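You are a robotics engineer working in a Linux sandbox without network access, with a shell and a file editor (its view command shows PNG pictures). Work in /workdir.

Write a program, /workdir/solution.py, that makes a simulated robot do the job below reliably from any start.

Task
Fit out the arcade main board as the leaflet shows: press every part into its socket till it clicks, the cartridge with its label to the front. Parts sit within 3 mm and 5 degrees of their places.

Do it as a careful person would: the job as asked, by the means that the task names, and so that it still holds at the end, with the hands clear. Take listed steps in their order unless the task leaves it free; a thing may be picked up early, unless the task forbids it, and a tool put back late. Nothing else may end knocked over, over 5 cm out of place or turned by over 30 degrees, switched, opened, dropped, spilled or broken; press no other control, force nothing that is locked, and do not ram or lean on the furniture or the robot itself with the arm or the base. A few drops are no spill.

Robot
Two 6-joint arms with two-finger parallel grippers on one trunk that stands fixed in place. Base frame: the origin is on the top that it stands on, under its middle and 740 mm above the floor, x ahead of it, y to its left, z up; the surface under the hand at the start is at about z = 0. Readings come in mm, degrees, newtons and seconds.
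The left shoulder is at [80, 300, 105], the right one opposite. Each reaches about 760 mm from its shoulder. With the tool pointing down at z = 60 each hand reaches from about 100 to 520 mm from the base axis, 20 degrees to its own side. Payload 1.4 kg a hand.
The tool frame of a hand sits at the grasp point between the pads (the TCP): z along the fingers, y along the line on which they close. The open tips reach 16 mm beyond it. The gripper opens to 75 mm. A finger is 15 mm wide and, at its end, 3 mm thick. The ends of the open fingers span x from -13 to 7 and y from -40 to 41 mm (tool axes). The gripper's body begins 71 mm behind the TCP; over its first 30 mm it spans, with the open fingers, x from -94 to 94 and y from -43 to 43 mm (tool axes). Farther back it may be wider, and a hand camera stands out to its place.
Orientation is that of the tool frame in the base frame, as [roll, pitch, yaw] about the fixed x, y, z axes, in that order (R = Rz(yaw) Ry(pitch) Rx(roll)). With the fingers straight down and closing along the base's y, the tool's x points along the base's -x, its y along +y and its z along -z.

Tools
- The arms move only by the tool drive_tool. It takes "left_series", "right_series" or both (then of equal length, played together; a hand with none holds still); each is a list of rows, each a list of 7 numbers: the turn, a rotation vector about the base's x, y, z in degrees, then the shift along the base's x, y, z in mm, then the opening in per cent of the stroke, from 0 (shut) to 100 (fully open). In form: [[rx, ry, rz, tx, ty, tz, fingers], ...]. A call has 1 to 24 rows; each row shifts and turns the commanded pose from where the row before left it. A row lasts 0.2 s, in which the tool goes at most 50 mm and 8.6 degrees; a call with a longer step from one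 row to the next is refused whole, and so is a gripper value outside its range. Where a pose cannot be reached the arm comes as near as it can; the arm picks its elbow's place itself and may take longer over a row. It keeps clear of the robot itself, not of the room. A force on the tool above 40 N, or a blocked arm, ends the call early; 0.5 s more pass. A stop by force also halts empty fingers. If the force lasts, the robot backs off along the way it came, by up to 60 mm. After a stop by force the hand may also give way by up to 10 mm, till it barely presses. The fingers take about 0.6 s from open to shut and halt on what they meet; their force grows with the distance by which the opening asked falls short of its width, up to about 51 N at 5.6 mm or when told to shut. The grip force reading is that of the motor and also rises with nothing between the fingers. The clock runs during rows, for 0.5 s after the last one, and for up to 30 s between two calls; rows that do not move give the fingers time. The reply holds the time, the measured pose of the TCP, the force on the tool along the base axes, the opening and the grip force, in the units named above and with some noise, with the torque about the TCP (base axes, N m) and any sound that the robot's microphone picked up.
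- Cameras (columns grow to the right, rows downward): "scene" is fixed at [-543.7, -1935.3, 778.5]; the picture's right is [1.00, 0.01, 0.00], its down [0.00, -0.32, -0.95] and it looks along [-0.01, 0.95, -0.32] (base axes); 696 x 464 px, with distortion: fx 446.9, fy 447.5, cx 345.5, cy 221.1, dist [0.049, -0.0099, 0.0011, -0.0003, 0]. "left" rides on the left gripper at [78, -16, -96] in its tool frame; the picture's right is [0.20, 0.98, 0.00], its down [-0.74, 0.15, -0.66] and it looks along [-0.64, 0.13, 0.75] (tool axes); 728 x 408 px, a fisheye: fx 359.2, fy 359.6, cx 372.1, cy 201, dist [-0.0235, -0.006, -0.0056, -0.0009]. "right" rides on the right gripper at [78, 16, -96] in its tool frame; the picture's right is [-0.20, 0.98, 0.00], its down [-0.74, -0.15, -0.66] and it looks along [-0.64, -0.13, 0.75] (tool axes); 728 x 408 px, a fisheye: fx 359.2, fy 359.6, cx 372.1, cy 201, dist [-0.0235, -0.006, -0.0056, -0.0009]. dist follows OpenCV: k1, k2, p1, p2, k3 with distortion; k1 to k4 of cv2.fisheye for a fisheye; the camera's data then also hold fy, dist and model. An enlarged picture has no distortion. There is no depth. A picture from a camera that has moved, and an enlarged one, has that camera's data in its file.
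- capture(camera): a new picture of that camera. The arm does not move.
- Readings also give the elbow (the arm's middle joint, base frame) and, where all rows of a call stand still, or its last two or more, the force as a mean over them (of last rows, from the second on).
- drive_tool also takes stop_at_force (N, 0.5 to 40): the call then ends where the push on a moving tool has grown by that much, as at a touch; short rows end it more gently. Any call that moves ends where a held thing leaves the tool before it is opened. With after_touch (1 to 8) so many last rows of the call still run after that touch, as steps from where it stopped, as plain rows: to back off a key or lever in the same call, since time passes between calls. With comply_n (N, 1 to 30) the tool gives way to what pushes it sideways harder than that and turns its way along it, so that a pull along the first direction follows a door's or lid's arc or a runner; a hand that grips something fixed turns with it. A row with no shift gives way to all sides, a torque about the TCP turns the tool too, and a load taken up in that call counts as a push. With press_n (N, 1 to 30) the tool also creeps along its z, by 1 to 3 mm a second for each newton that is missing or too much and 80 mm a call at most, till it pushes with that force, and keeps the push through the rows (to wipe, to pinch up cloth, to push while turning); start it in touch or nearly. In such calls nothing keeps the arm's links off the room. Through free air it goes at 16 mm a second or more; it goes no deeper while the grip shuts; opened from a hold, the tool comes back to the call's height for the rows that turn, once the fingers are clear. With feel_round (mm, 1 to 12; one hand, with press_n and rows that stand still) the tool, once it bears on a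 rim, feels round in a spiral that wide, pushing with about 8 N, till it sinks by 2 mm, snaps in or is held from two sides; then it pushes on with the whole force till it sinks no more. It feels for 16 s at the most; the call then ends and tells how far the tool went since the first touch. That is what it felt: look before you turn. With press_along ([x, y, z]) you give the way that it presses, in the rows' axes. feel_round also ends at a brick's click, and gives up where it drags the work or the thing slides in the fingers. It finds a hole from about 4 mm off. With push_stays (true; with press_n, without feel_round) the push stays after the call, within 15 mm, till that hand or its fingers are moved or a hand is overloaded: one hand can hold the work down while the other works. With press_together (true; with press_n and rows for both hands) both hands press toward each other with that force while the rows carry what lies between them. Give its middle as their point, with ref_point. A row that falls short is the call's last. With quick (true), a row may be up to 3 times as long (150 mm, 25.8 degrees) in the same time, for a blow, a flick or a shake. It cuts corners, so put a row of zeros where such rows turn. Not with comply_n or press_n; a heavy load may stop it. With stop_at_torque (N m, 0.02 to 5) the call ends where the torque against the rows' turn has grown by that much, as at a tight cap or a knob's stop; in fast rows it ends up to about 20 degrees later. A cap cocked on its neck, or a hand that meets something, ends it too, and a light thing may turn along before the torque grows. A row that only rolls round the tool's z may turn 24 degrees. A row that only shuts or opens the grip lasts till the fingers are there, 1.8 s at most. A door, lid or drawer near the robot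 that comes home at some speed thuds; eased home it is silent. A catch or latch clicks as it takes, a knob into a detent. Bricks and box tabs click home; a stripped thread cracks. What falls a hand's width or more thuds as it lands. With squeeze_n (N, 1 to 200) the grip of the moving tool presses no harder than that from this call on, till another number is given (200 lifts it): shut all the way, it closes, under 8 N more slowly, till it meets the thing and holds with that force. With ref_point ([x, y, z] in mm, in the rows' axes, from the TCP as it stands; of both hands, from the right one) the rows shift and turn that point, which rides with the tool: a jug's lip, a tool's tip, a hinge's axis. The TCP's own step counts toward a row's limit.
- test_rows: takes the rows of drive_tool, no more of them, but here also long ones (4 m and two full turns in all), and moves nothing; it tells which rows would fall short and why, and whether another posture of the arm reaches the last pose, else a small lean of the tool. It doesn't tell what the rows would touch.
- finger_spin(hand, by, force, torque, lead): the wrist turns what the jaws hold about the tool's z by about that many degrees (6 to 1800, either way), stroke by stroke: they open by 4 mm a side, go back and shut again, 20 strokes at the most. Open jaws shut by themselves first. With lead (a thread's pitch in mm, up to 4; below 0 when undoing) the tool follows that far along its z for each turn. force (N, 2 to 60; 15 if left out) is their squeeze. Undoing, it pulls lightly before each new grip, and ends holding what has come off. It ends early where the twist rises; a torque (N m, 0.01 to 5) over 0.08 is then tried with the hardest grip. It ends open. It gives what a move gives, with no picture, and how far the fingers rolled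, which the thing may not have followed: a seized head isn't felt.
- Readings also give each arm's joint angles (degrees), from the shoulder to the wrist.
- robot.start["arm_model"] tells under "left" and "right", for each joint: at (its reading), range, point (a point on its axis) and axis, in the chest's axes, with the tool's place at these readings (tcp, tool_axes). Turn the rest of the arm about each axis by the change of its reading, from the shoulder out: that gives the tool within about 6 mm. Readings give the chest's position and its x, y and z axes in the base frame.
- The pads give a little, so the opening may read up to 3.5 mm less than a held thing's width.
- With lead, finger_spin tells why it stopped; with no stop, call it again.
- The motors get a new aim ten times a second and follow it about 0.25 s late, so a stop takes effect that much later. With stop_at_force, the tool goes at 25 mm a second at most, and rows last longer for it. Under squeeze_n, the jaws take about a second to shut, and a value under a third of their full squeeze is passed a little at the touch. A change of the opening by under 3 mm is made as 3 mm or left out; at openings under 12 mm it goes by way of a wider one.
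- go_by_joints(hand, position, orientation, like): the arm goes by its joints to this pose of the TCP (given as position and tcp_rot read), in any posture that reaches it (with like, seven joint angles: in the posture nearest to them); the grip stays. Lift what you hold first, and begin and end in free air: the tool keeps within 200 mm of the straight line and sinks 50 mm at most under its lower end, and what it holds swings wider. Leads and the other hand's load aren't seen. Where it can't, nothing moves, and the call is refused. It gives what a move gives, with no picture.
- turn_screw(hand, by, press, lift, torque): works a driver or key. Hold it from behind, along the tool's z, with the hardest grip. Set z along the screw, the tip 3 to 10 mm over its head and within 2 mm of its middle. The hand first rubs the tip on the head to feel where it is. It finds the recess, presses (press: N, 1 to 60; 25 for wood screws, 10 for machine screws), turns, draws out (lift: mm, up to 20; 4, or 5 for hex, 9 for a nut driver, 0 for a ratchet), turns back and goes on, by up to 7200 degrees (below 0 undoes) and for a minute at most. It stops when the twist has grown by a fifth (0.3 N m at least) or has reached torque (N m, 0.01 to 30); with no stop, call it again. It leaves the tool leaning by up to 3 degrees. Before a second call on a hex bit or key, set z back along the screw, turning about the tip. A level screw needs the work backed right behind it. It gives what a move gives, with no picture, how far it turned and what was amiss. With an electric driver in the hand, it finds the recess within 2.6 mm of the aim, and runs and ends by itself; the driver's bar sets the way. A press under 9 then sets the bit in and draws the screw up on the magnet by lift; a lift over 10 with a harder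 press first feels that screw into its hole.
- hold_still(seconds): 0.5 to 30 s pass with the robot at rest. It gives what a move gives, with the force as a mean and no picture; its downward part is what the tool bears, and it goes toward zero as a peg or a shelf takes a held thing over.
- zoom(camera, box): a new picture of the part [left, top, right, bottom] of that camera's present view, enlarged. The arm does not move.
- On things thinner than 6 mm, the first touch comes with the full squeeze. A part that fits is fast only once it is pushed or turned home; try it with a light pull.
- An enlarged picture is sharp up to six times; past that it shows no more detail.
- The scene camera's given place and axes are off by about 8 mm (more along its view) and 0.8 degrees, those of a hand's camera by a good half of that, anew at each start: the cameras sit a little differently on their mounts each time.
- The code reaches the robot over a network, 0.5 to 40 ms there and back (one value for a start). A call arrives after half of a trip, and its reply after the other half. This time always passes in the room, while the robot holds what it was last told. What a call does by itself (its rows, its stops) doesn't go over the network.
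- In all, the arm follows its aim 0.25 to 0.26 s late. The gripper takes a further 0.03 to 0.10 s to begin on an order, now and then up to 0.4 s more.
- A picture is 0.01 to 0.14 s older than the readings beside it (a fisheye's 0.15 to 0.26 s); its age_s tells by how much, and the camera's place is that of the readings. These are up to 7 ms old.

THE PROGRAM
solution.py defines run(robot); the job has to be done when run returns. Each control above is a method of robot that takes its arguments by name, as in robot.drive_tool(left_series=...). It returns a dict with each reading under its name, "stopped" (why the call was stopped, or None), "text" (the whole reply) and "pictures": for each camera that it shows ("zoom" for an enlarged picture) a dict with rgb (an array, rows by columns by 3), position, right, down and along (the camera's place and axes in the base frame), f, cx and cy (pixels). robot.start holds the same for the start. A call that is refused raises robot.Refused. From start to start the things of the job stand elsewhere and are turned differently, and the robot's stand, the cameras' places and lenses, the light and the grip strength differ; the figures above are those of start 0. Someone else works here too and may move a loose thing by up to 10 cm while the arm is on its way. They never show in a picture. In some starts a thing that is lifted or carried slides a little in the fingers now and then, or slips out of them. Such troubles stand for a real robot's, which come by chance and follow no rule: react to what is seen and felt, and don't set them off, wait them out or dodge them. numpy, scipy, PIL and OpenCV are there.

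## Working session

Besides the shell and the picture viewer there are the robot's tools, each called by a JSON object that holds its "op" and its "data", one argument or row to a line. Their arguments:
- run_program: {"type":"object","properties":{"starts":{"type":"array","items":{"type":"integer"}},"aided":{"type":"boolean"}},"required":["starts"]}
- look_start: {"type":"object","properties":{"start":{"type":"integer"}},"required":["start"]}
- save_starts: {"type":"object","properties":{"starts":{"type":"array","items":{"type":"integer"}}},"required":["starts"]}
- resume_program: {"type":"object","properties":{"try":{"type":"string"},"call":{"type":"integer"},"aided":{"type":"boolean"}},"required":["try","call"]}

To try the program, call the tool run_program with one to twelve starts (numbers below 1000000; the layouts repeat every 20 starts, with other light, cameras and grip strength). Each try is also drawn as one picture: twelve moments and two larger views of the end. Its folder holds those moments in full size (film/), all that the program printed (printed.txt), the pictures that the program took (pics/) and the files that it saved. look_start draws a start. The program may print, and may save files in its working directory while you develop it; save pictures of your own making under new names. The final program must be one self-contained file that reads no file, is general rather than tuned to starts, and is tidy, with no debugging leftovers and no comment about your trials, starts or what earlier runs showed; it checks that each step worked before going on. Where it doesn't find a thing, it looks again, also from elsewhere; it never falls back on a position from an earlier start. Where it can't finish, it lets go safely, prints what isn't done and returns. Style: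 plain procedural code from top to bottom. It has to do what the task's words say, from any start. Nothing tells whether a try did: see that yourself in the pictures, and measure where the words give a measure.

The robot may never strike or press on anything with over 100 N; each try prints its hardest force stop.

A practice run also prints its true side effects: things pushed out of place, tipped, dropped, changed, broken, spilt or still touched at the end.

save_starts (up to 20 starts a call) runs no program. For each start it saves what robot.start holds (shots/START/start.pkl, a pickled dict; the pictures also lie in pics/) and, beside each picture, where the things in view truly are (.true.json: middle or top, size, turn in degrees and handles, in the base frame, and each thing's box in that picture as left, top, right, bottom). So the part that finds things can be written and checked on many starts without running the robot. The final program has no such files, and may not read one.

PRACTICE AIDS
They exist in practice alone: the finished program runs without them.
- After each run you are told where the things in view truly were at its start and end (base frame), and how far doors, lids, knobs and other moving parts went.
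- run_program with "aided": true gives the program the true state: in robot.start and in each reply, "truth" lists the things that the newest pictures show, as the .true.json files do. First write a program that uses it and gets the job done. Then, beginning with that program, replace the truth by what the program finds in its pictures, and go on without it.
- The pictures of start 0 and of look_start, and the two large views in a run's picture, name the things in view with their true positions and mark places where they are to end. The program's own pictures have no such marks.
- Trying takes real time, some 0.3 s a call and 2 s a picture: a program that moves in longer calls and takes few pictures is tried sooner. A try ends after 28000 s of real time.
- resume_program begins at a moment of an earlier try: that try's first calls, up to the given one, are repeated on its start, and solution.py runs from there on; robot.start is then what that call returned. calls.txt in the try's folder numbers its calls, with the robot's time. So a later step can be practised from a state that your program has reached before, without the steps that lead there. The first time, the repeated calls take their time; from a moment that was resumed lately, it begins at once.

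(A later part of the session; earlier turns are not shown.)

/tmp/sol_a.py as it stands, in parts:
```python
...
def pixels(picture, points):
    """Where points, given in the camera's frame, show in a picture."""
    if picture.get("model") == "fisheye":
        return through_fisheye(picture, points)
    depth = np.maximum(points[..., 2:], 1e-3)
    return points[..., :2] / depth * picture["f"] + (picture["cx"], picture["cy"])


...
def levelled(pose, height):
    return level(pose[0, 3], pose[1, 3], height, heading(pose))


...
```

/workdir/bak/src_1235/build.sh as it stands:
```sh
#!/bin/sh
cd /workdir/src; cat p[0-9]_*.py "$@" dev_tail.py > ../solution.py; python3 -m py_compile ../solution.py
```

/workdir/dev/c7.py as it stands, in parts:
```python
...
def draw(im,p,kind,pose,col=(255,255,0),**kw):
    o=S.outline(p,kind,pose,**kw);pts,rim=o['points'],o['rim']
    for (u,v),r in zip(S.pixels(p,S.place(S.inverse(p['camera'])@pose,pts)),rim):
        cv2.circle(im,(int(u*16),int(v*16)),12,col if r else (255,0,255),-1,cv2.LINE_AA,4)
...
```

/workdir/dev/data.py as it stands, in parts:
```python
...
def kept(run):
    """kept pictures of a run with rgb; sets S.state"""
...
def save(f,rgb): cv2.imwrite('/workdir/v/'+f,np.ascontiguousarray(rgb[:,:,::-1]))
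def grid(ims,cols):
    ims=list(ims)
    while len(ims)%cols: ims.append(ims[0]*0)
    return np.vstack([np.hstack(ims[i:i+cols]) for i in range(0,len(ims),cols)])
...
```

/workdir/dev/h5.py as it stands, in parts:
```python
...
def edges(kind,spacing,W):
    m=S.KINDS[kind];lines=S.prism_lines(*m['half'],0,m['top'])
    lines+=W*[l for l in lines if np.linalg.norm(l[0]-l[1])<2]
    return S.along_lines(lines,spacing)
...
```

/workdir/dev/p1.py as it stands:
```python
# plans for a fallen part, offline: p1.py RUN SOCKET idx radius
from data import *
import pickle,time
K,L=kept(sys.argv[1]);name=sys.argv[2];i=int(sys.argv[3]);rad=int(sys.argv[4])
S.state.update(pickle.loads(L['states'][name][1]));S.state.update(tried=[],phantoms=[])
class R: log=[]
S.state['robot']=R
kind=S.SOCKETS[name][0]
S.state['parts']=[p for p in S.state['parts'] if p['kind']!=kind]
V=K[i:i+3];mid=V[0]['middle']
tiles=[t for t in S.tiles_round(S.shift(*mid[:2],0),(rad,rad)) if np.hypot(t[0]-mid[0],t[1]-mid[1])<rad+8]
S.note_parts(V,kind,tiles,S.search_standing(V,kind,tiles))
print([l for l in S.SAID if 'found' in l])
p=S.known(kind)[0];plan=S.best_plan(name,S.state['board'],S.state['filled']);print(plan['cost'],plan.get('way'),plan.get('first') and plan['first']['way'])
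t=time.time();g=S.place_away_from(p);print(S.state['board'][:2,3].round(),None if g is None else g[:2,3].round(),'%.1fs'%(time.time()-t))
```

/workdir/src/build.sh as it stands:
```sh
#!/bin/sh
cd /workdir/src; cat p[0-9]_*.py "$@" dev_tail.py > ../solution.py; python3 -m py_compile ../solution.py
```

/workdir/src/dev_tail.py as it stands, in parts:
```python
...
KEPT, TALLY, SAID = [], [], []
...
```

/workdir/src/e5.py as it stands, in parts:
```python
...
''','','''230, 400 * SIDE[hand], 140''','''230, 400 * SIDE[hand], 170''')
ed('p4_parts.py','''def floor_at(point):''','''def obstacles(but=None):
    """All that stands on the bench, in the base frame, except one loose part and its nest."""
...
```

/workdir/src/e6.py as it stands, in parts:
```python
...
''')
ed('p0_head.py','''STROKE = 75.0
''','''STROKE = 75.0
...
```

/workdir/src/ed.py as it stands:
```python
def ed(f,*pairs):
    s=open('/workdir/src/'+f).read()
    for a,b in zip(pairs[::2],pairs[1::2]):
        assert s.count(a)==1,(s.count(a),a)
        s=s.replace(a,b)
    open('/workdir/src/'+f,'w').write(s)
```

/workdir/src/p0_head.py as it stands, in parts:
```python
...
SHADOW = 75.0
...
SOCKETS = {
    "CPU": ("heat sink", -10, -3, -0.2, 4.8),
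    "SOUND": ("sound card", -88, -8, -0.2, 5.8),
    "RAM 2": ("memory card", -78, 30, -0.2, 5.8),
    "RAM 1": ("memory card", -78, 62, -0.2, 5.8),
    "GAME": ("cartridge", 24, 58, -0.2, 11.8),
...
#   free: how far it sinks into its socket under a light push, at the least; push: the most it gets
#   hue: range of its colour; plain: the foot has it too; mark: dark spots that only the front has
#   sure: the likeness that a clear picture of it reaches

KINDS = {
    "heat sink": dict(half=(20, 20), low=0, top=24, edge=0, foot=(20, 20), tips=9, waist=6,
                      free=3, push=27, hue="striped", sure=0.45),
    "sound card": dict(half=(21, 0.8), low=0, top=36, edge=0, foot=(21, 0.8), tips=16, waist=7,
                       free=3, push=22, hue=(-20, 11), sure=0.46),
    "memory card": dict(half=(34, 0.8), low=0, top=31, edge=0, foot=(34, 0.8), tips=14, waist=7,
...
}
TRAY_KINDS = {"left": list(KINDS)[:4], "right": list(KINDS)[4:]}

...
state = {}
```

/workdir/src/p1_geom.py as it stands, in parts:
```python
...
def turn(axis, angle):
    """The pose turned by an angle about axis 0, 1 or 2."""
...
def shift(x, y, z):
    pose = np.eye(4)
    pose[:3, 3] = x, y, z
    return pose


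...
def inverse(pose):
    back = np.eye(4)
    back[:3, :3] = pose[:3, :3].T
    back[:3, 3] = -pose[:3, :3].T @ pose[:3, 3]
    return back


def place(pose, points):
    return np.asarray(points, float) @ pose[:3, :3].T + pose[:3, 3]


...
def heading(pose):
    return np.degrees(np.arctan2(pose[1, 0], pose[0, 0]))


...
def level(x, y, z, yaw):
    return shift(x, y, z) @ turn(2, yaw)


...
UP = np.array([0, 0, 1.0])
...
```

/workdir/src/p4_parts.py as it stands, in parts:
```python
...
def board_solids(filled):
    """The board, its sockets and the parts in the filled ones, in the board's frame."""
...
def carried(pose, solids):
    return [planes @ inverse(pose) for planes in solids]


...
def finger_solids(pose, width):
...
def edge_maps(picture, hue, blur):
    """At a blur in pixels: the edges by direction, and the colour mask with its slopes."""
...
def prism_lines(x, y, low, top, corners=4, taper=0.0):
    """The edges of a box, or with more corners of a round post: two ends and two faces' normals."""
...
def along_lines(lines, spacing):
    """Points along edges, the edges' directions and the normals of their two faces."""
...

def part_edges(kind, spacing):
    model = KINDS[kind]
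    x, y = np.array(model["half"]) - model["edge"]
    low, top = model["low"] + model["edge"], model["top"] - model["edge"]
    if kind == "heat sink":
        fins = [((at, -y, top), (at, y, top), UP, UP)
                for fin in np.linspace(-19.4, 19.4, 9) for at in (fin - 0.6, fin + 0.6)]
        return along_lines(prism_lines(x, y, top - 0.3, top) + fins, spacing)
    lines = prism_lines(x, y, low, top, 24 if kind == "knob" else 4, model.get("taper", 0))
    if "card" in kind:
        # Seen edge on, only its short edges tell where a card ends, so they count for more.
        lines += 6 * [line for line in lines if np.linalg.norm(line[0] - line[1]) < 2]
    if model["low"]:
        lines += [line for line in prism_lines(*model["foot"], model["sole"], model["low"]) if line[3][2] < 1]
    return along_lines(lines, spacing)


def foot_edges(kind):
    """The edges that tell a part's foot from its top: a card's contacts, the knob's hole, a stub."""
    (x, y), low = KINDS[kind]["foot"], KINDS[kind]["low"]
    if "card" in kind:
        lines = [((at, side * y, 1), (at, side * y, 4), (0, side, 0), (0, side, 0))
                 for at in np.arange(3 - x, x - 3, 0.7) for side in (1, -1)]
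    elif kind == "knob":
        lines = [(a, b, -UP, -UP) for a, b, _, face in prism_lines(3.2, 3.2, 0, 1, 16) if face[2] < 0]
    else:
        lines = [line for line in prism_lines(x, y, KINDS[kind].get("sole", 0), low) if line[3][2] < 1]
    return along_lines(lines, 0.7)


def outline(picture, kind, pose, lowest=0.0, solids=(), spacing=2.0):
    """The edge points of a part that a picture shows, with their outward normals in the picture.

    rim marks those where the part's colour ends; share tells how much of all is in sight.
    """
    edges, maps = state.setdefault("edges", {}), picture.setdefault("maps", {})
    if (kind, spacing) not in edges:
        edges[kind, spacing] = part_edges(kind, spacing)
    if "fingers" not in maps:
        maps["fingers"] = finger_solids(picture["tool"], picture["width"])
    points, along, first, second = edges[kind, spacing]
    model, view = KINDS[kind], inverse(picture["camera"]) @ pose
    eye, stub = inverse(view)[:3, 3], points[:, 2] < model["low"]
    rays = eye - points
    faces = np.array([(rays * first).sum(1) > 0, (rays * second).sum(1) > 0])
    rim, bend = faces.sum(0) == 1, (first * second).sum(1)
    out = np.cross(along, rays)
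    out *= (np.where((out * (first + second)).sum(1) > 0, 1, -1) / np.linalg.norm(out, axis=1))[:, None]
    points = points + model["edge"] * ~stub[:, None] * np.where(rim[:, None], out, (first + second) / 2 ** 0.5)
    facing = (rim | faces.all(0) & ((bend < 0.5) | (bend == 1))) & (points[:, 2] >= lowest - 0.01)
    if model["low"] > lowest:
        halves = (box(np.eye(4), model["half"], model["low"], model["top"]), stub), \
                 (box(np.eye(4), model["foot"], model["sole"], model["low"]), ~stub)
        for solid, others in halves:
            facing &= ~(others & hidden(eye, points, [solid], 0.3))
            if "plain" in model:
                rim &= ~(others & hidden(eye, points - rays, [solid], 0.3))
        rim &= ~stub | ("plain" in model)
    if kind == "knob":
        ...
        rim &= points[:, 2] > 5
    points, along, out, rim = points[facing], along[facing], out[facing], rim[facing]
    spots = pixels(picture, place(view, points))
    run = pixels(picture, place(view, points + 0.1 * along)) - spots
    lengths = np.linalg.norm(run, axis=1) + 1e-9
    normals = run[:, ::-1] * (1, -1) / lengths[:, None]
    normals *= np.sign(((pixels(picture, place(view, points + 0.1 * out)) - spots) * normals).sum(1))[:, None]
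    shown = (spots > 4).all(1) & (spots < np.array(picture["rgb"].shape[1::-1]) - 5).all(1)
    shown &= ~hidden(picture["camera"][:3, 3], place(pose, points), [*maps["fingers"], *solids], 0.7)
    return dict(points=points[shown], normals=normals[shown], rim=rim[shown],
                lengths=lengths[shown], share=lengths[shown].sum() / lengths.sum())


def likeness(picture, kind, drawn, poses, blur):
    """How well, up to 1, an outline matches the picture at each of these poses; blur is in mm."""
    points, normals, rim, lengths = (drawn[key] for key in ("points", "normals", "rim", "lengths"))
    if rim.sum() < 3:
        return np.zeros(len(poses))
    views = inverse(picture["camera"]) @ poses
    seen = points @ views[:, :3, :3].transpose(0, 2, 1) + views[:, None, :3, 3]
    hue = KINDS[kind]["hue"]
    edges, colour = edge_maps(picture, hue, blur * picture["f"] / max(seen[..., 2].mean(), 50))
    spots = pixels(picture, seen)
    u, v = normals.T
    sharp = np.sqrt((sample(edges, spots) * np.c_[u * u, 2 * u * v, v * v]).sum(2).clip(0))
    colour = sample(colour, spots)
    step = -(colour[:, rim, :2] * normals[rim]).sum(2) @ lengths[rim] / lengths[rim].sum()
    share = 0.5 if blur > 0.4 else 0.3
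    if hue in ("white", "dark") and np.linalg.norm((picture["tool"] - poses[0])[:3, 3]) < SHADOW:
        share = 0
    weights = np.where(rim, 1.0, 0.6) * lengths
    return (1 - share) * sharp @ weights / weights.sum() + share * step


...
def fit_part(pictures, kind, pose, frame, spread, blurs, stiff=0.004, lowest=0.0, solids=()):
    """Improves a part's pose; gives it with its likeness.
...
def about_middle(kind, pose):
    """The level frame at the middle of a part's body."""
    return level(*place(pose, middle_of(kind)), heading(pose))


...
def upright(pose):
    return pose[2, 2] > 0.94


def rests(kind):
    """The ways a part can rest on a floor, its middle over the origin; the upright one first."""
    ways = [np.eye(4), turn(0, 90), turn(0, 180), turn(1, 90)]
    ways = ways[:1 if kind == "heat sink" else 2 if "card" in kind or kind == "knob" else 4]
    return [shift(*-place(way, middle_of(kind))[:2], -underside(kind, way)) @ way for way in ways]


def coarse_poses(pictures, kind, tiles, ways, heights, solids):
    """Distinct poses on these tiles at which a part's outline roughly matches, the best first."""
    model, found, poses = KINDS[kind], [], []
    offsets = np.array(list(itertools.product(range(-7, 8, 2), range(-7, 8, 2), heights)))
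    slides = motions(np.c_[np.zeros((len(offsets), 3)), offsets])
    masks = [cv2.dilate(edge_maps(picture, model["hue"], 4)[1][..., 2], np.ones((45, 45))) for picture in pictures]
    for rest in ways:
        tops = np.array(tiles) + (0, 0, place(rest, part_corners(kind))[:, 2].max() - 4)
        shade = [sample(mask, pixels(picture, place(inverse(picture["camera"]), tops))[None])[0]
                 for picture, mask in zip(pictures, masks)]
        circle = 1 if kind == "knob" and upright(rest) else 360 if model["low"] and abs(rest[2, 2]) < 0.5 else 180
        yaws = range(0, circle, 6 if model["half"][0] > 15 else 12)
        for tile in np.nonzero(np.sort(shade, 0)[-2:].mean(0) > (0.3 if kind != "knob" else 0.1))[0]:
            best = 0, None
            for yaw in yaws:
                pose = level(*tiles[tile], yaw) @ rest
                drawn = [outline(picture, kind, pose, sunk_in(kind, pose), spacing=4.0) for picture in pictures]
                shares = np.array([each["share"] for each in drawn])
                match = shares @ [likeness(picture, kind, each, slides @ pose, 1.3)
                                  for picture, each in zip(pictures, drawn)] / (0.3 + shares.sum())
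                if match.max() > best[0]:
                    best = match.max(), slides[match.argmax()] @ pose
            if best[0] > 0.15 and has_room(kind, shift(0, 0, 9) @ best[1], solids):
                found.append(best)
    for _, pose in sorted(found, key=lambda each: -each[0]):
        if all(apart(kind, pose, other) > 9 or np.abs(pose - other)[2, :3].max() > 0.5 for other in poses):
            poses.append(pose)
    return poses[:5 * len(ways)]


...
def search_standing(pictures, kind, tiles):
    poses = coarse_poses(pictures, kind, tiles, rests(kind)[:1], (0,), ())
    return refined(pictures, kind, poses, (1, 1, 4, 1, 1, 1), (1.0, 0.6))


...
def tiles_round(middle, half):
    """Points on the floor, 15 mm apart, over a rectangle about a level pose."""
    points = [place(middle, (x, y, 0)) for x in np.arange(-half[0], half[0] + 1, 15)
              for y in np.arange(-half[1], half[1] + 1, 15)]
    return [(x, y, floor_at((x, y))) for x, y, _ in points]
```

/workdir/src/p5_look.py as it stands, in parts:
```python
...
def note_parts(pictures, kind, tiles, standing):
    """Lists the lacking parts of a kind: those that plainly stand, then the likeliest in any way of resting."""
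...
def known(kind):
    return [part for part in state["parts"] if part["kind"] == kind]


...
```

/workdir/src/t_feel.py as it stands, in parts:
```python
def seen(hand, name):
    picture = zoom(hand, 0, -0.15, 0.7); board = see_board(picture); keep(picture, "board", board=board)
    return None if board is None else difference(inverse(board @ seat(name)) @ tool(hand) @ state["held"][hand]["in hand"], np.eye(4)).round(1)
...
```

View /workdir/v/a.png

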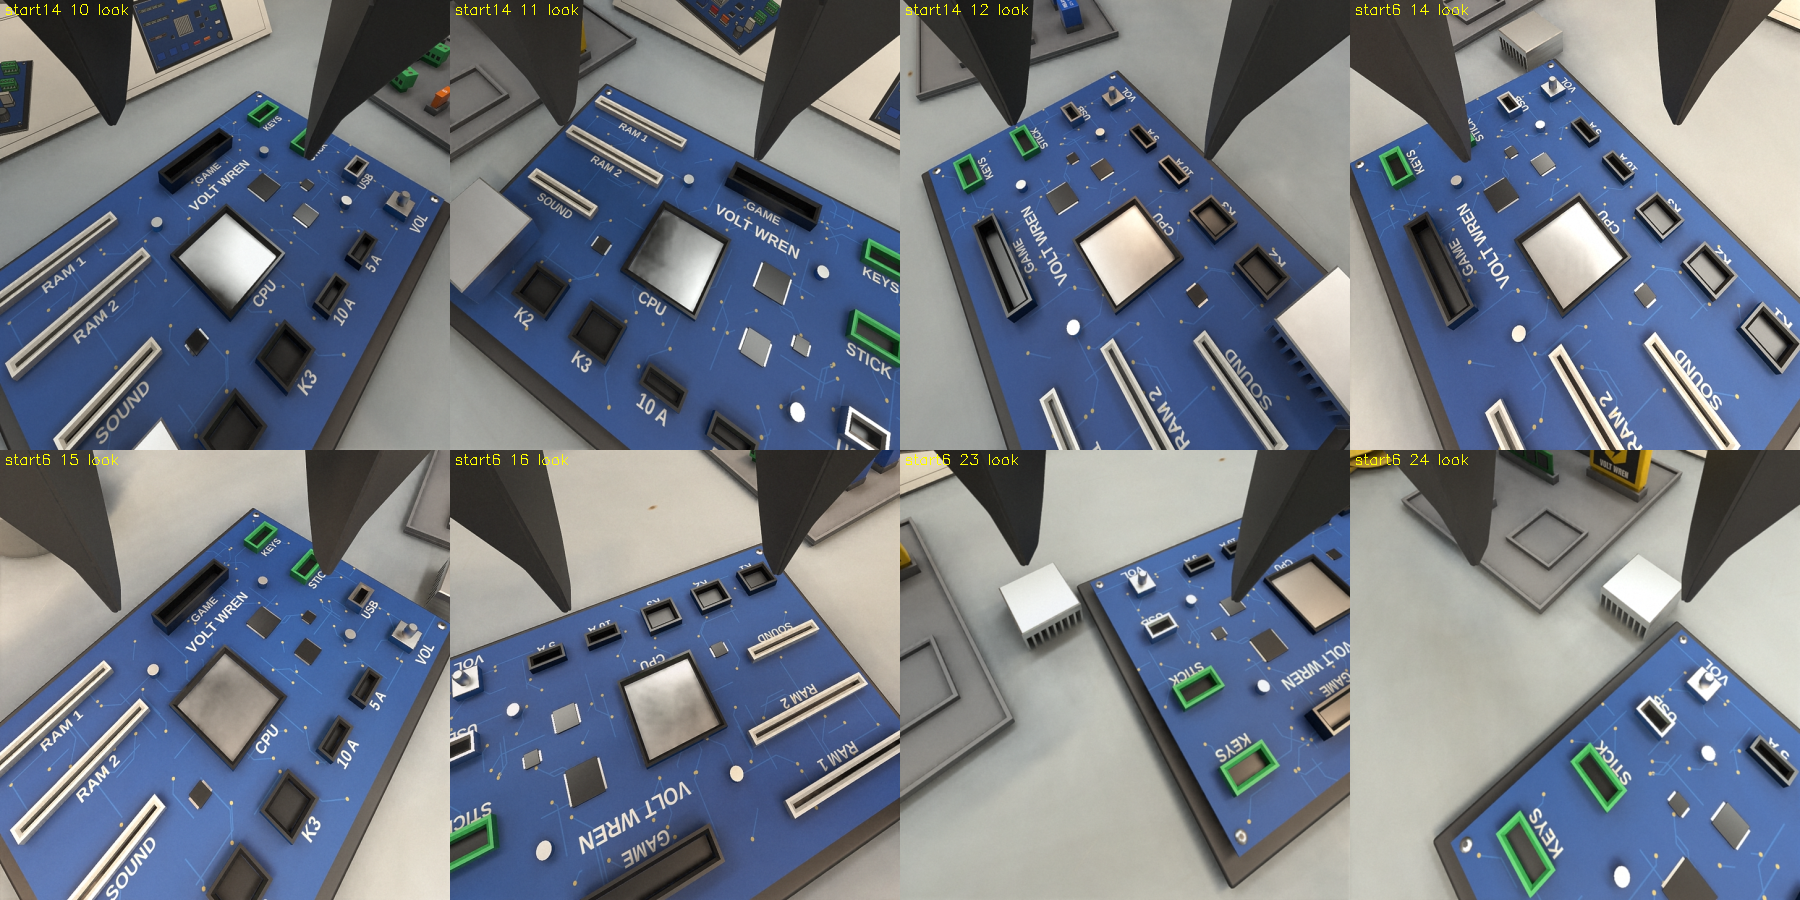

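```bash
cd /workdir/src; PYTHONPATH=. python3 - <<'E'
from ed import ed
ed('p4_parts.py', """def part_edges(kind, spacing):
""", """def part_edges(kind, spacing, from_below):
""", """    if kind == "heat sink":
        fins = [((at, -y, top), (at, y, top), UP, UP)
                for fin in np.linspace(-19.4, 19.4, 9) for at in (fin - 0.6, fin + 0.6)]
        return along_lines(prism_lines(x, y, top - 0.3, top) + fins, spacing)
""", """    if kind == "heat sink":
        fins = [at for fin in np.linspace(-19.4, 19.4, 9) for at in (fin - 0.6, fin + 0.6)]
        tops = [((at, -y, top), (at, y, top), UP, UP) for at in fins]
        ends = [((at, side * y, 6), (at, side * y, top), (0, side, 0), (0, side, 0)) for at in fins for side in (1, -1)]
        return along_lines(prism_lines(x, y, 0, top) + ends if from_below else prism_lines(x, y, top - 0.3, top) + tops,
                           spacing)
""", """    if (kind, spacing) not in edges:
        edges[kind, spacing] = part_edges(kind, spacing)
    if "fingers" not in maps:
        maps["fingers"] = finger_solids(picture["tool"], picture["width"])
    points, along, first, second = edges[kind, spacing]
    model, view = KINDS[kind], inverse(picture["camera"]) @ pose
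    eye, stub = inverse(view)[:3, 3], points[:, 2] < model["low"]
    rays = eye - points
""", """    model, view = KINDS[kind], inverse(picture["camera"]) @ pose
    eye = inverse(view)[:3, 3]
    key = kind, spacing, eye[2] < model["top"]
    if key not in edges:
        edges[key] = part_edges(*key)
    if "fingers" not in maps:
        maps["fingers"] = finger_solids(picture["tool"], picture["width"])
    points, along, first, second = edges[key]
    rays, stub = eye - points, points[:, 2] < model["low"]
""", """    rim marks those where the part's colour ends; share tells how much of all is in sight.
""", """    rim marks those where the part's colour ends, if it stands out by colour (tinted); share tells
    how much of all is in sight.
""", """    return dict(points=points[shown], normals=normals[shown], rim=rim[shown],
                lengths=lengths[shown], share=lengths[shown].sum() / lengths.sum())
""", """    shaded = model["hue"] in ("white", "dark") and np.linalg.norm((picture["tool"] - pose)[:3, 3]) < SHADOW
    tinted = not shaded and (model["hue"] != "striped" or eye[2] > model["top"])
    return dict(points=points[shown], normals=normals[shown], rim=rim[shown], lengths=lengths[shown],
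                tinted=tinted, share=lengths[shown].sum() / lengths.sum())
""", """    share = 0.5 if blur > 0.4 else 0.3
    if hue in ("white", "dark") and np.linalg.norm((picture["tool"] - poses[0])[:3, 3]) < SHADOW:
        share = 0
""", """    share = drawn["tinted"] * (0.5 if blur > 0.4 else 0.3)
""", """    ways = [np.eye(4), turn(0, 90), turn(0, 180), turn(1, 90)]
    ways = ways[:1 if kind == "heat sink" else 2 if "card" in kind or kind == "knob" else 4]
""", """    ways = [np.eye(4), turn(0, 180 if kind == "heat sink" else 90), turn(0, 180), turn(1, 90)]
    ways = ways[:4 if KINDS[kind]["low"] else 2]
""", """        for tile in np.nonzero(np.sort(shade, 0)[-2:].mean(0) > (0.3 if kind != "knob" else 0.1))[0]:
""", """        least = 0.1 if kind == "knob" else -1 if kind == "heat sink" and not upright(rest) else 0.3
        for tile in np.nonzero(np.sort(shade, 0)[-2:].mean(0) > least)[0]:
""")
E
./build.sh; cd ../dev; (W=2 python3 f3.py 034_start6 23:heat_sink:90 14:heat_sink:90 | cut -c1-260; cp ../v/a.png ../v/b.png) ; python3 - <<'E'
from data import *
K,L=kept('034_start14')
print([(i,*np.round(k['middle'][:2]).astype(int).tolist()) for i,k in enumerate(K[:60]) if k['tag']=='look'][::3])
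E
W=2 F="CPU,SOUND,RAM 2" python3 f3.py 034_start0 84:memory_card:30 81:memory_card:90 | cut -c1-260
```

```text
      way 0 0 0 25 match 0.45 signs 0.18 gap -0.0 score 0.68 tilt 172
      way 0 0 90 0 match 0.44 signs 0.18 gap 0.2 score 0.67 tilt 17323 68s fits heat sink [] fits heat sink [0.47, 0.47, 0.47, 0.47, 0.45, 0.43] found heat sink [322.4 103.3 26.9] heading 176 tilt 172
14 77s fits heat sink [] fits heat sink [0.66, 0.49, 0.48, 0.46, 0.46, 0.46]
[(10, 343, 1), (13, 365, 81), (19, 341, -24), (22, 341, 101), (25, 446, 101), (28, 341, 226), (31, 322, 139), (37, 341, -24), (40, 341, 101), (43, 446, 101), (46, 341, 226), (49, 236, 101), (52, 446, -24), (55, 236, -24), (58, 446, 226)]
84 20s fits memory card [] fits memory card [0.44, 0.42, 0.42, 0.41, 0.4, 0.4]
      way 0 0 0 -25 match 0.47 signs -0.04 gap 0.6 score 0.48 tilt 93
      way 0 0 0 0 match 0.45 signs -0.06 gap -1.1 score 0.39 tilt 11181 29s fits memory card [] fits memory card [0.54, 0.54, 0.54, 0.52, 0.51, 0.51] found memory card [310. 55.8 2.9] heading 86 tilt 93
```

View /workdir/v/b.png

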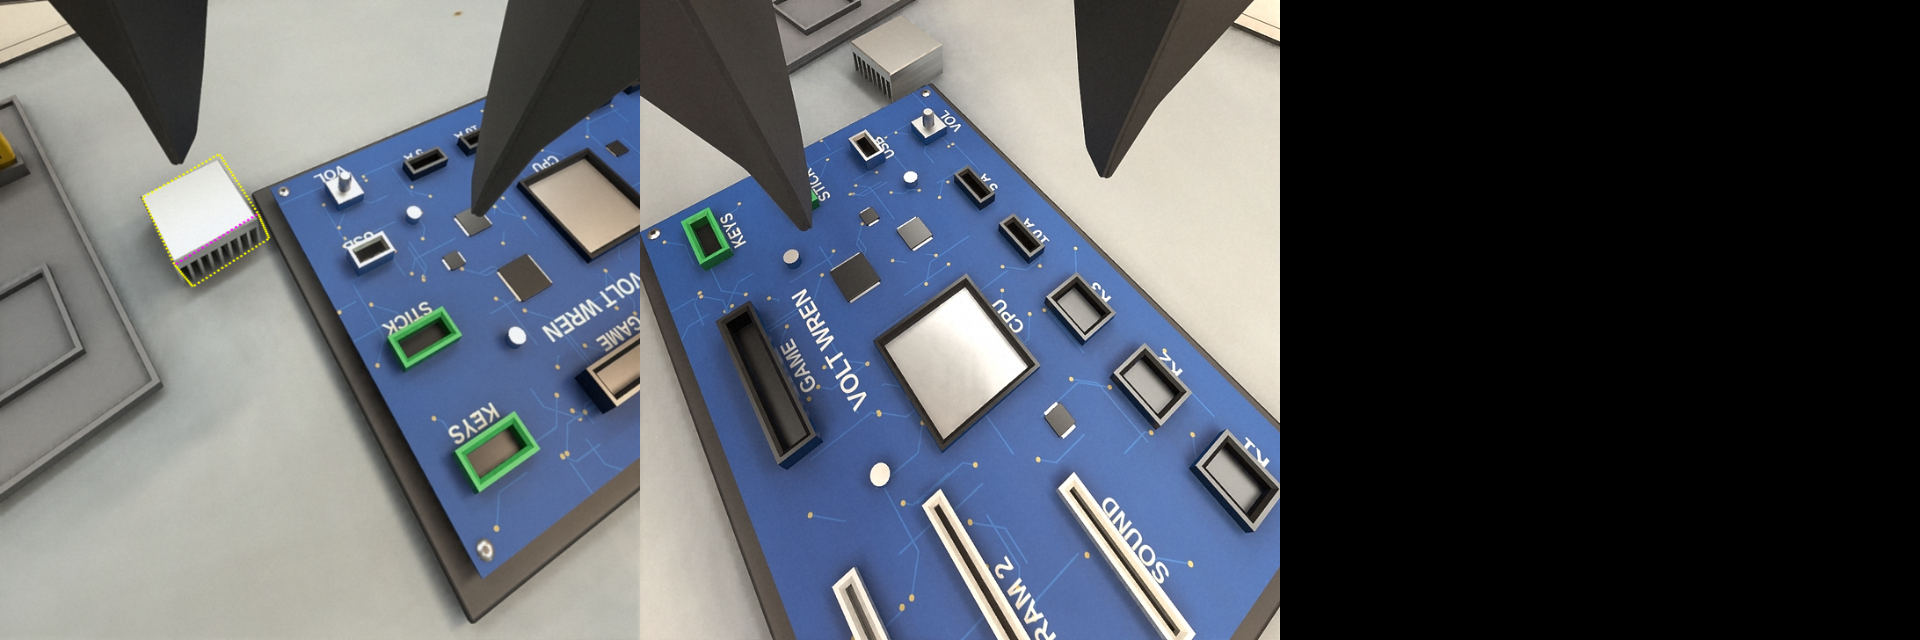

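View /workdir/v/a.png

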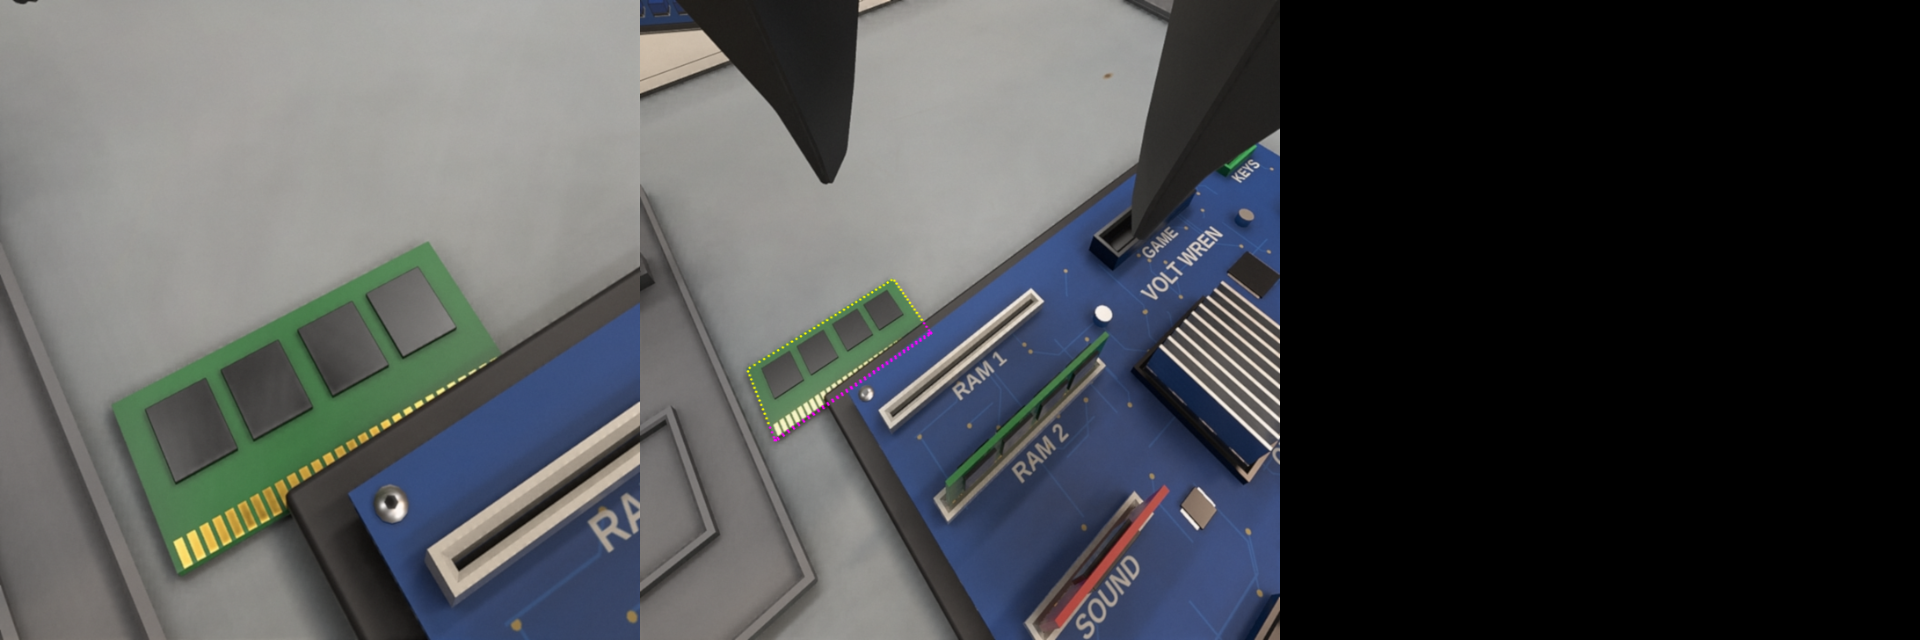

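```bash
cd /workdir/src; PYTHONPATH=. python3 - <<'E'
from ed import ed
ed('p4_parts.py', """    if "fingers" not in maps:
        maps["fingers"] = finger_solids(picture["tool"], picture["width"])
""", """    if "screens" not in maps:
        maps["screens"] = finger_solids(picture["tool"], picture["width"]) + carried(state["board"], board_solids(())[:1])
""", """[*maps["fingers"], *solids]""", """[*maps["screens"], *solids]""")
E
./build.sh; cd ../dev; cat > q2.py <<'E'
from data import *
from c7 import draw
ims=[]
for run,i,xy,z,yaw in (('034_start6',23,(322.4,103.3),24,86),('034_start14',49,(244,70),47,-81)):
    K,L=kept(run);V=K[i:i+3]
    import pickle; S.state.update(pickle.loads(L['states']['SOUND'][1]))
    for spin in (0,90):
        p=S.level(*xy,z,yaw+spin)@S.turn(0,180)
        p,m=S.fit_part(V,'heat sink',p,S.about_middle('heat sink',p),(4,4,5,3,3,2),(2.5,1.6,1.0,.6))
        print(run,spin,round(m,2),p[:3,3].round(1),round(S.heading(p)),round(np.degrees(np.arccos(p[2,2]))))
        for v in V:
            d=S.outline(v,'heat sink',p,spacing=1.0);P=d['points']
            comb=(np.abs(np.abs(P[:,1])-20)<.1)&(np.abs(P[:,0])<19.9)&(P[:,2]>5)&(P[:,2]<23.9)
            out=[]
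            for sel in (comb,~comb&(P[:,2]<.1),~comb&(P[:,2]>.1)):
                dd=dict(d,**{k:d[k][sel] for k in ('points','normals','lengths')},rim=np.ones(sel.sum(),bool))
                out.append('%d:%.2f/%.2f'%(sel.sum(),*[S.likeness(v,'heat sink',dd,p[None],b)[0] if sel.sum()>3 else 0 for b in (.6,.3)]))
            print('   ',*out)
            if spin==0:
                im=v['rgb'].copy();draw(im,v,'heat sink',p);c=S.pixels(v,S.place(S.inverse(v['camera']),p[:3,3])).astype(int)
                im=cv2.getRectSubPix(im,(260,260),(float(c[0]),float(c[1])));ims.append(cv2.resize(im[::-1,::-1],(520,520)))
save('a.png',grid(ims,3))
E
python3 q2.py;  W=2 F="CPU,SOUND,RAM 2" python3 p1.py 034_start0 "RAM 1" 84 30
```

```text
034_start6 0 0.47 [322.6 103.2  26.3] 86 173
    80:0.35/0.36 160:0.49/0.47 98:0.39/0.38
    80:0.48/0.50 143:0.45/0.42 140:0.32/0.32
    80:0.30/0.28 160:0.61/0.52 162:0.48/0.38
034_start6 90 0.47 [323.5 103.1  25.7] 176 172
    0:0.00/0.00 160:0.51/0.48 88:0.38/0.37
    71:0.25/0.25 142:0.47/0.42 138:0.33/0.34
    80:0.80/0.69 160:0.60/0.50 162:0.50/0.41
034_start14 0 0.4 [250.6  72.7  47.9] -77 173
    80:0.68/0.36 160:0.39/0.34 162:0.57/0.43
    80:0.16/0.17 160:0.44/0.41 98:0.71/0.64
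    80:0.13/0.10 160:0.22/0.17 162:0.28/0.25
034_start14 90 0.39 [250.6  72.7  48. ] 12 173
    80:0.29/0.28 160:0.39/0.34 162:0.55/0.43
    0:0.00/0.00 160:0.44/0.41 88:0.73/0.62
    80:0.24/0.23 160:0.22/0.18 162:0.27/0.24
[]Traceback (most recent call last):
  File "/workdir/dev/p1.py", line 14, in <module>
    p=S.known(kind)[0];plan=S.best_plan(name,S.state['board'],S.state['filled']);print(plan['cost'],plan.get('way'),plan.get('first') and plan['first']['way'])
      ~~~~~~~~~~~~~^^^
IndexError: list index out of range
```

View /workdir/v/a.png

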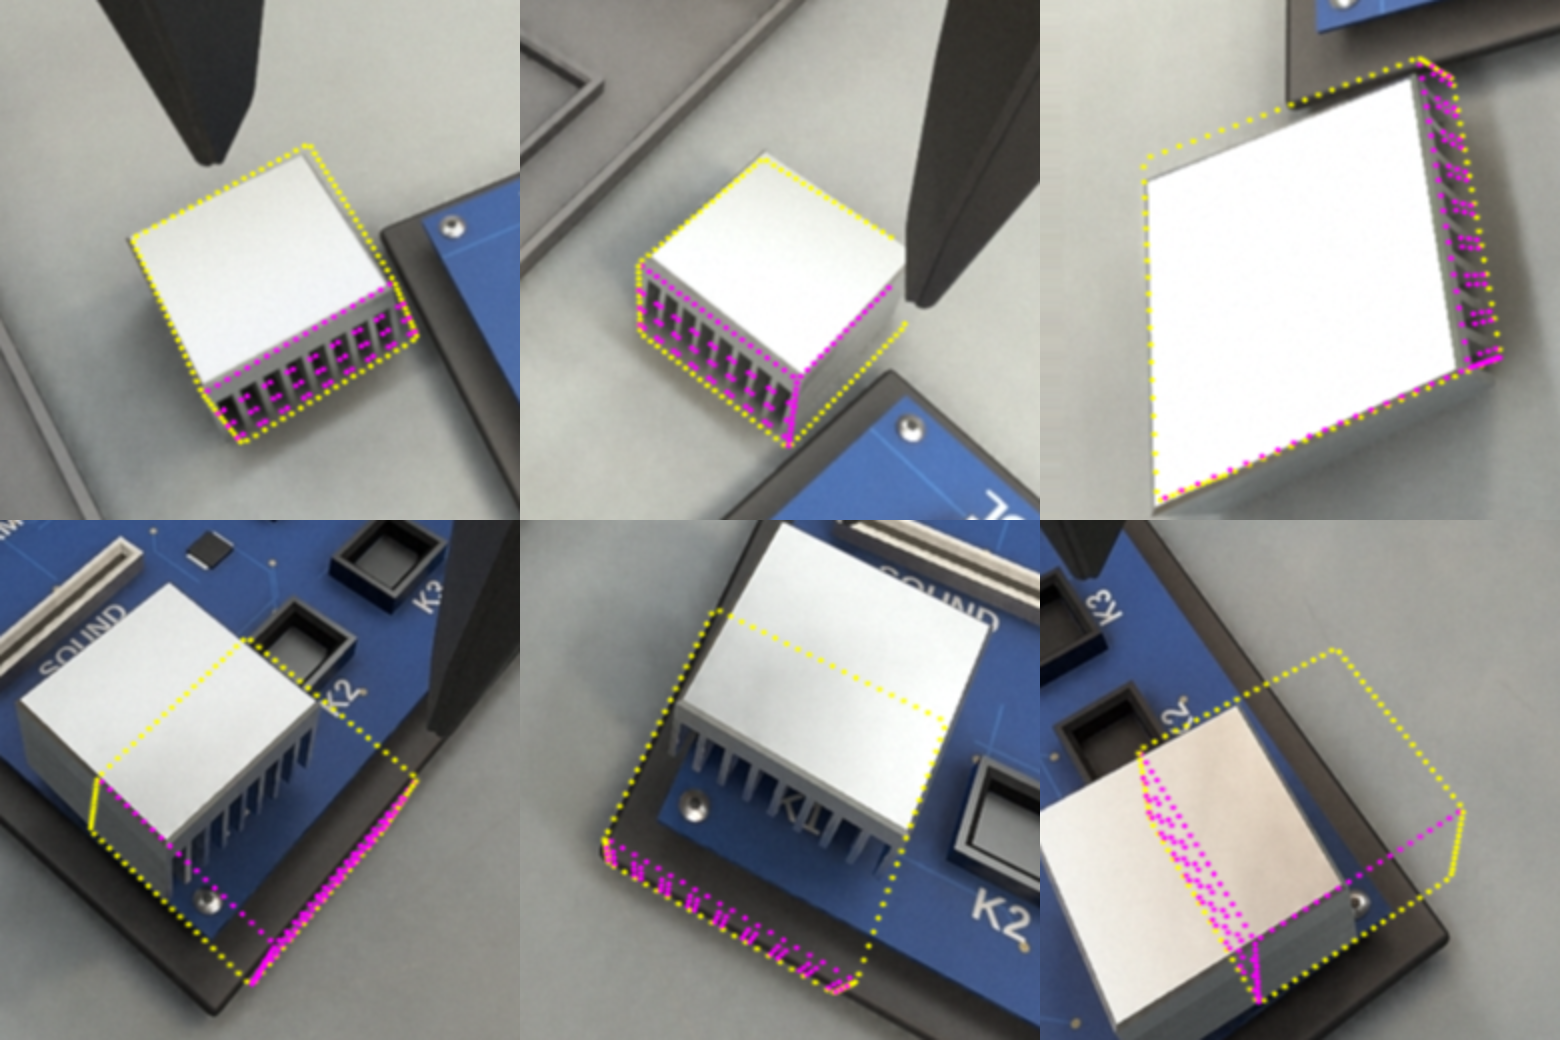

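```bash
cd /workdir/src; PYTHONPATH=. python3 - <<'E'
from ed import ed
ed('p4_parts.py', """    rim marks those where the part's colour ends, if it stands out by colour (tinted); share tells
    how much of all is in sight.
""", """    rim marks those where the part's hue ends; share tells how much of all is in sight.
""", """    eye = inverse(view)[:3, 3]
    key = kind, spacing, eye[2] < model["top"]
    if key not in edges:
        edges[key] = part_edges(*key)
""", """    eye = inverse(view)[:3, 3]
    from_below = eye[2] < 0 and "base" in model
    if (kind, spacing, from_below) not in edges:
        edges[kind, spacing, from_below] = part_edges(kind, spacing, from_below)
""", "edges[key]\n", "edges[kind, spacing, from_below]\n",
"""    if kind == "knob":
        brow = faces.all(0) & (second[:, 2] > 0)
        out[brow] *= np.sign(out[brow, 2:])
        rim = brow | rim & (faces[0] | (second[:, 2] == 0))
""", """    if kind == "knob":
        brow = faces.all(0) & (second[:, 2] > 0)
        out[brow] *= np.sign(out[brow, 2:])
        rim = brow | rim & (faces[0] | (second[:, 2] == 0))
    if from_below:
        rim = second[:, 2] < 0
        out[rim & faces[0]] *= np.sign(out[rim & faces[0], 2:])
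""", """    shaded = model["hue"] in ("white", "dark") and np.linalg.norm((picture["tool"] - pose)[:3, 3]) < SHADOW
    tinted = not shaded and (model["hue"] != "striped" or eye[2] > model["top"])
    return dict(points=points[shown], normals=normals[shown], rim=rim[shown], lengths=lengths[shown],
                tinted=tinted, share=lengths[shown].sum() / lengths.sum())
""", """    return dict(points=points[shown], normals=normals[shown], rim=rim[shown], lengths=lengths[shown],
                hue=model["base" if from_below else "hue"], share=lengths[shown].sum() / lengths.sum())
""", """    share = drawn["tinted"] * (0.5 if blur > 0.4 else 0.3)
""", """    share = 0.5 if blur > 0.4 else 0.3
    if hue in ("white", "dark") and np.linalg.norm((picture["tool"] - poses[0])[:3, 3]) < SHADOW:
        share = 0
""", """    points, normals, rim, lengths = (drawn[key] for key in ("points", "normals", "rim", "lengths"))
""", """    points, normals, rim, lengths, hue = (drawn[key] for key in ("points", "normals", "rim", "lengths", "hue"))
""", """    hue = KINDS[kind]["hue"]
    edges, colour =""", """    edges, colour =""",
"""        least = 0.1 if kind == "knob" else -1 if kind == "heat sink" and not upright(rest) else 0.3
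        for tile in np.nonzero(np.sort(shade, 0)[-2:].mean(0) > least)[0]:
""", """        for tile in np.nonzero(np.sort(shade, 0)[-2:].mean(0) > (0.3 if kind != "knob" else 0.1))[0]:
""", """    masks = [cv2.dilate(edge_maps(picture, model["hue"], 4)[1][..., 2], np.ones((45, 45))) for picture in pictures]
    for rest in ways:
""", """    for rest in ways:
        hue = model["hue"] if upright(rest) else model.get("base", model["hue"])
        masks = [cv2.dilate(edge_maps(picture, hue, 4)[1][..., 2], np.ones((45, 45))) for picture in pictures]
""", """        fins = [at for fin in np.linspace(-19.4, 19.4, 9) for at in (fin - 0.6, fin + 0.6)]
        tops = [((at, -y, top), (at, y, top), UP, UP) for at in fins]
        ends = [((at, side * y, 6), (at, side * y, top), (0, side, 0), (0, side, 0)) for at in fins for side in (1, -1)]
        return along_lines(prism_lines(x, y, 0, top) + ends if from_below else prism_lines(x, y, top - 0.3, top) + tops,
                           spacing)
""", """        fins = [] if from_below else [((at, -y, top), (at, y, top), UP, UP) for at in FINS]
        return along_lines(prism_lines(x, y, 0 if from_below else top - 0.3, top) + fins, spacing)
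""", '''    """The edges that tell a part's foot from its top: a card's contacts, the knob's hole, a stub."""
''', '''    """The edges that tell which way round a part is: contacts, the ends of fins, the knob's hole, a stub."""
''', """    elif kind == "knob":
        lines = [(a, b, -UP, -UP)""", """    elif kind == "heat sink":
        lines = [((at, side * y, 7), (at, side * y, 21), (0, side, 0), (0, side, 0)) for at in FINS for side in (1, -1)]
    elif kind == "knob":
        lines = [(a, b, -UP, -UP)""")
ed('p0_head.py', 'hue="striped", sure=0.45)', 'hue="striped", base="white", sure=0.45)',
"#   hue: range of its colour; plain: the foot has it too; mark: dark spots that only the front has\n",
"#   hue: range of its colour; plain: the foot has it too; base: the hue seen from below\n#   mark: dark spots that only the front has\n",
"TRAY_KINDS =", "# The two faces of each fin of the heat sink, by their x.\nFINS = [fin + face for fin in np.linspace(-19.4, 19.4, 9) for face in (-0.6, 0.6)]\nTRAY_KINDS =")
E
./build.sh; cd ../dev; (W=3 python3 f3.py 034_start6 23:heat_sink:90 | cut -c1-260; cp ../v/a.png ../v/b.png) & (cat > q3.py <<'E'
from data import *
import pickle,time
from c7 import draw
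ims=[]
for a in sys.argv[1:]:
    run,name,i,rad=a.split(':');name=name.replace('_',' ');i=int(i);rad=int(rad)
    K,L=kept(run);S.state.update(pickle.loads(L['states'][name][1]));S.state.update(tried=[],phantoms=[]);S.state.pop('edges',None)
    if name=='CPU': S.state['board']=pickle.loads(L['states']['SOUND'][1])['board'] if os.environ.get('B') else [k for k in K[:i] if k['tag']=='board'][-1]['board']
    kind=S.SOCKETS[name][0];S.state['parts']=[p for p in S.state['parts'] if p['kind']!=kind]
    V=K[i:i+3];mid=V[0]['middle'];S.SAID.clear();t0=time.time()
    tiles=[t for t in S.tiles_round(S.shift(*mid[:2],0),(rad,rad)) if np.hypot(t[0]-mid[0],t[1]-mid[1])<rad+8]
    S.note_parts(V,kind,tiles,S.search_standing(V,kind,tiles))
    w=sorted([l for l in S.SAID if 'way' in l],key=lambda l:-float(l.split('score')[1].split()[0]));print(*w[:int(os.environ.get('W',0))],sep='\n');print(a,'%.0fs'%(time.time()-t0),' '.join(' '.join(l.split()) for l in S.SAID if 'way' not in l)[:230])
    for v in V:
        im=v['rgb'].copy()
        for p in S.known(kind): draw(im,v,kind,p['pose'])
        ims.append(cv2.resize(im[::-1,::-1],(560,560)))
    del K,L
save('c.png',grid(ims,3))
E
W=3 python3 q3.py 034_start14:CPU:49:90 034_start0:RAM_1:84:30); wait
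```

```text
      way 0 0 90 0 match 0.45 signs 0.04 gap -1.7 score 0.54 tilt 172
      way 0 0 90 -25 match 0.45 signs 0.03 gap -1.5 score 0.53 tilt 172
      way 0 0 0 0 match 0.45 signs -0.01 gap -1.8 score 0.48 tilt 17323 48s fits heat sink [] fits heat sink [0.5, 0.49, 0.49, 0.49, 0.49, 0.49] found heat sink [323.7 103.1 27.3] heading -94 tilt 172Traceback (most recent call last):
  File "/workdir/dev/q3.py", line 8, in <module>
    if name=='CPU': S.state['board']=pickle.loads(L['states']['SOUND'][1])['board'] if os.environ.get('B') else [k for k in K[:i] if k['tag']=='board'][-1]['board']
                                                                                                                ~~~~~~~~~~~~~~~~~~~~~~~~~~~~~~~~~~~~~~~^^^^
IndexError: list index out of range
```

View /workdir/v/c.png

```text
The path /workdir/v/c.png does not exist. Please provide a valid path.
```

```bash
cd /workdir/dev; python3 - <<'E'
s=open('q3.py').read()
s=s.replace("    if name=='CPU': S.state['board']=pickle.loads(L['states']['SOUND'][1])['board'] if os.environ.get('B') else [k for k in K[:i] if k['tag']=='board'][-1]['board']\n","    seen=[k for k in K[:i] if k['tag']=='board' and k['board'] is not None]\n    if seen: S.state['board']=S.levelled(seen[-1]['board'],16)\n")
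open('q3.py','w').write(s)
E
W=3 python3 q3.py 034_start14:CPU:49:90 034_start6:CPU:23:90 034_start0:RAM_1:84:30
```

```text
      way 0 0 0 0 match 0.58 signs 0.06 gap 4.9 score 0.68 tilt 177
      way 0 0 90 0 match 0.58 signs -0.05 gap 4.8 score 0.56 tilt 177
      way 0 180 0 0 match 0.34 signs 0.05 gap 4.6 score 0.48 tilt 4
034_start14:CPU:49:90 34s fits heat sink [] fits heat sink [0.66, 0.66, 0.66, 0.66, 0.66, 0.66] found heat sink [273.1 75.8 46. ] heading 100 tilt 177
      way 0 0 90 0 match 0.45 signs 0.04 gap -1.7 score 0.54 tilt 172
      way 0 0 90 -25 match 0.45 signs 0.03 gap -1.5 score 0.53 tilt 172
      way 0 0 0 0 match 0.45 signs -0.01 gap -1.8 score 0.48 tilt 173
034_start6:CPU:23:90 48s fits heat sink [] fits heat sink [0.5, 0.49, 0.49, 0.49, 0.49, 0.49] found heat sink [323.7 103.1 27.3] heading -94 tilt 172

034_start0:RAM_1:84:30 17s fits memory card [] fits memory card [0.64, 0.64, 0.64, 0.63, 0.57, 0.47]
```

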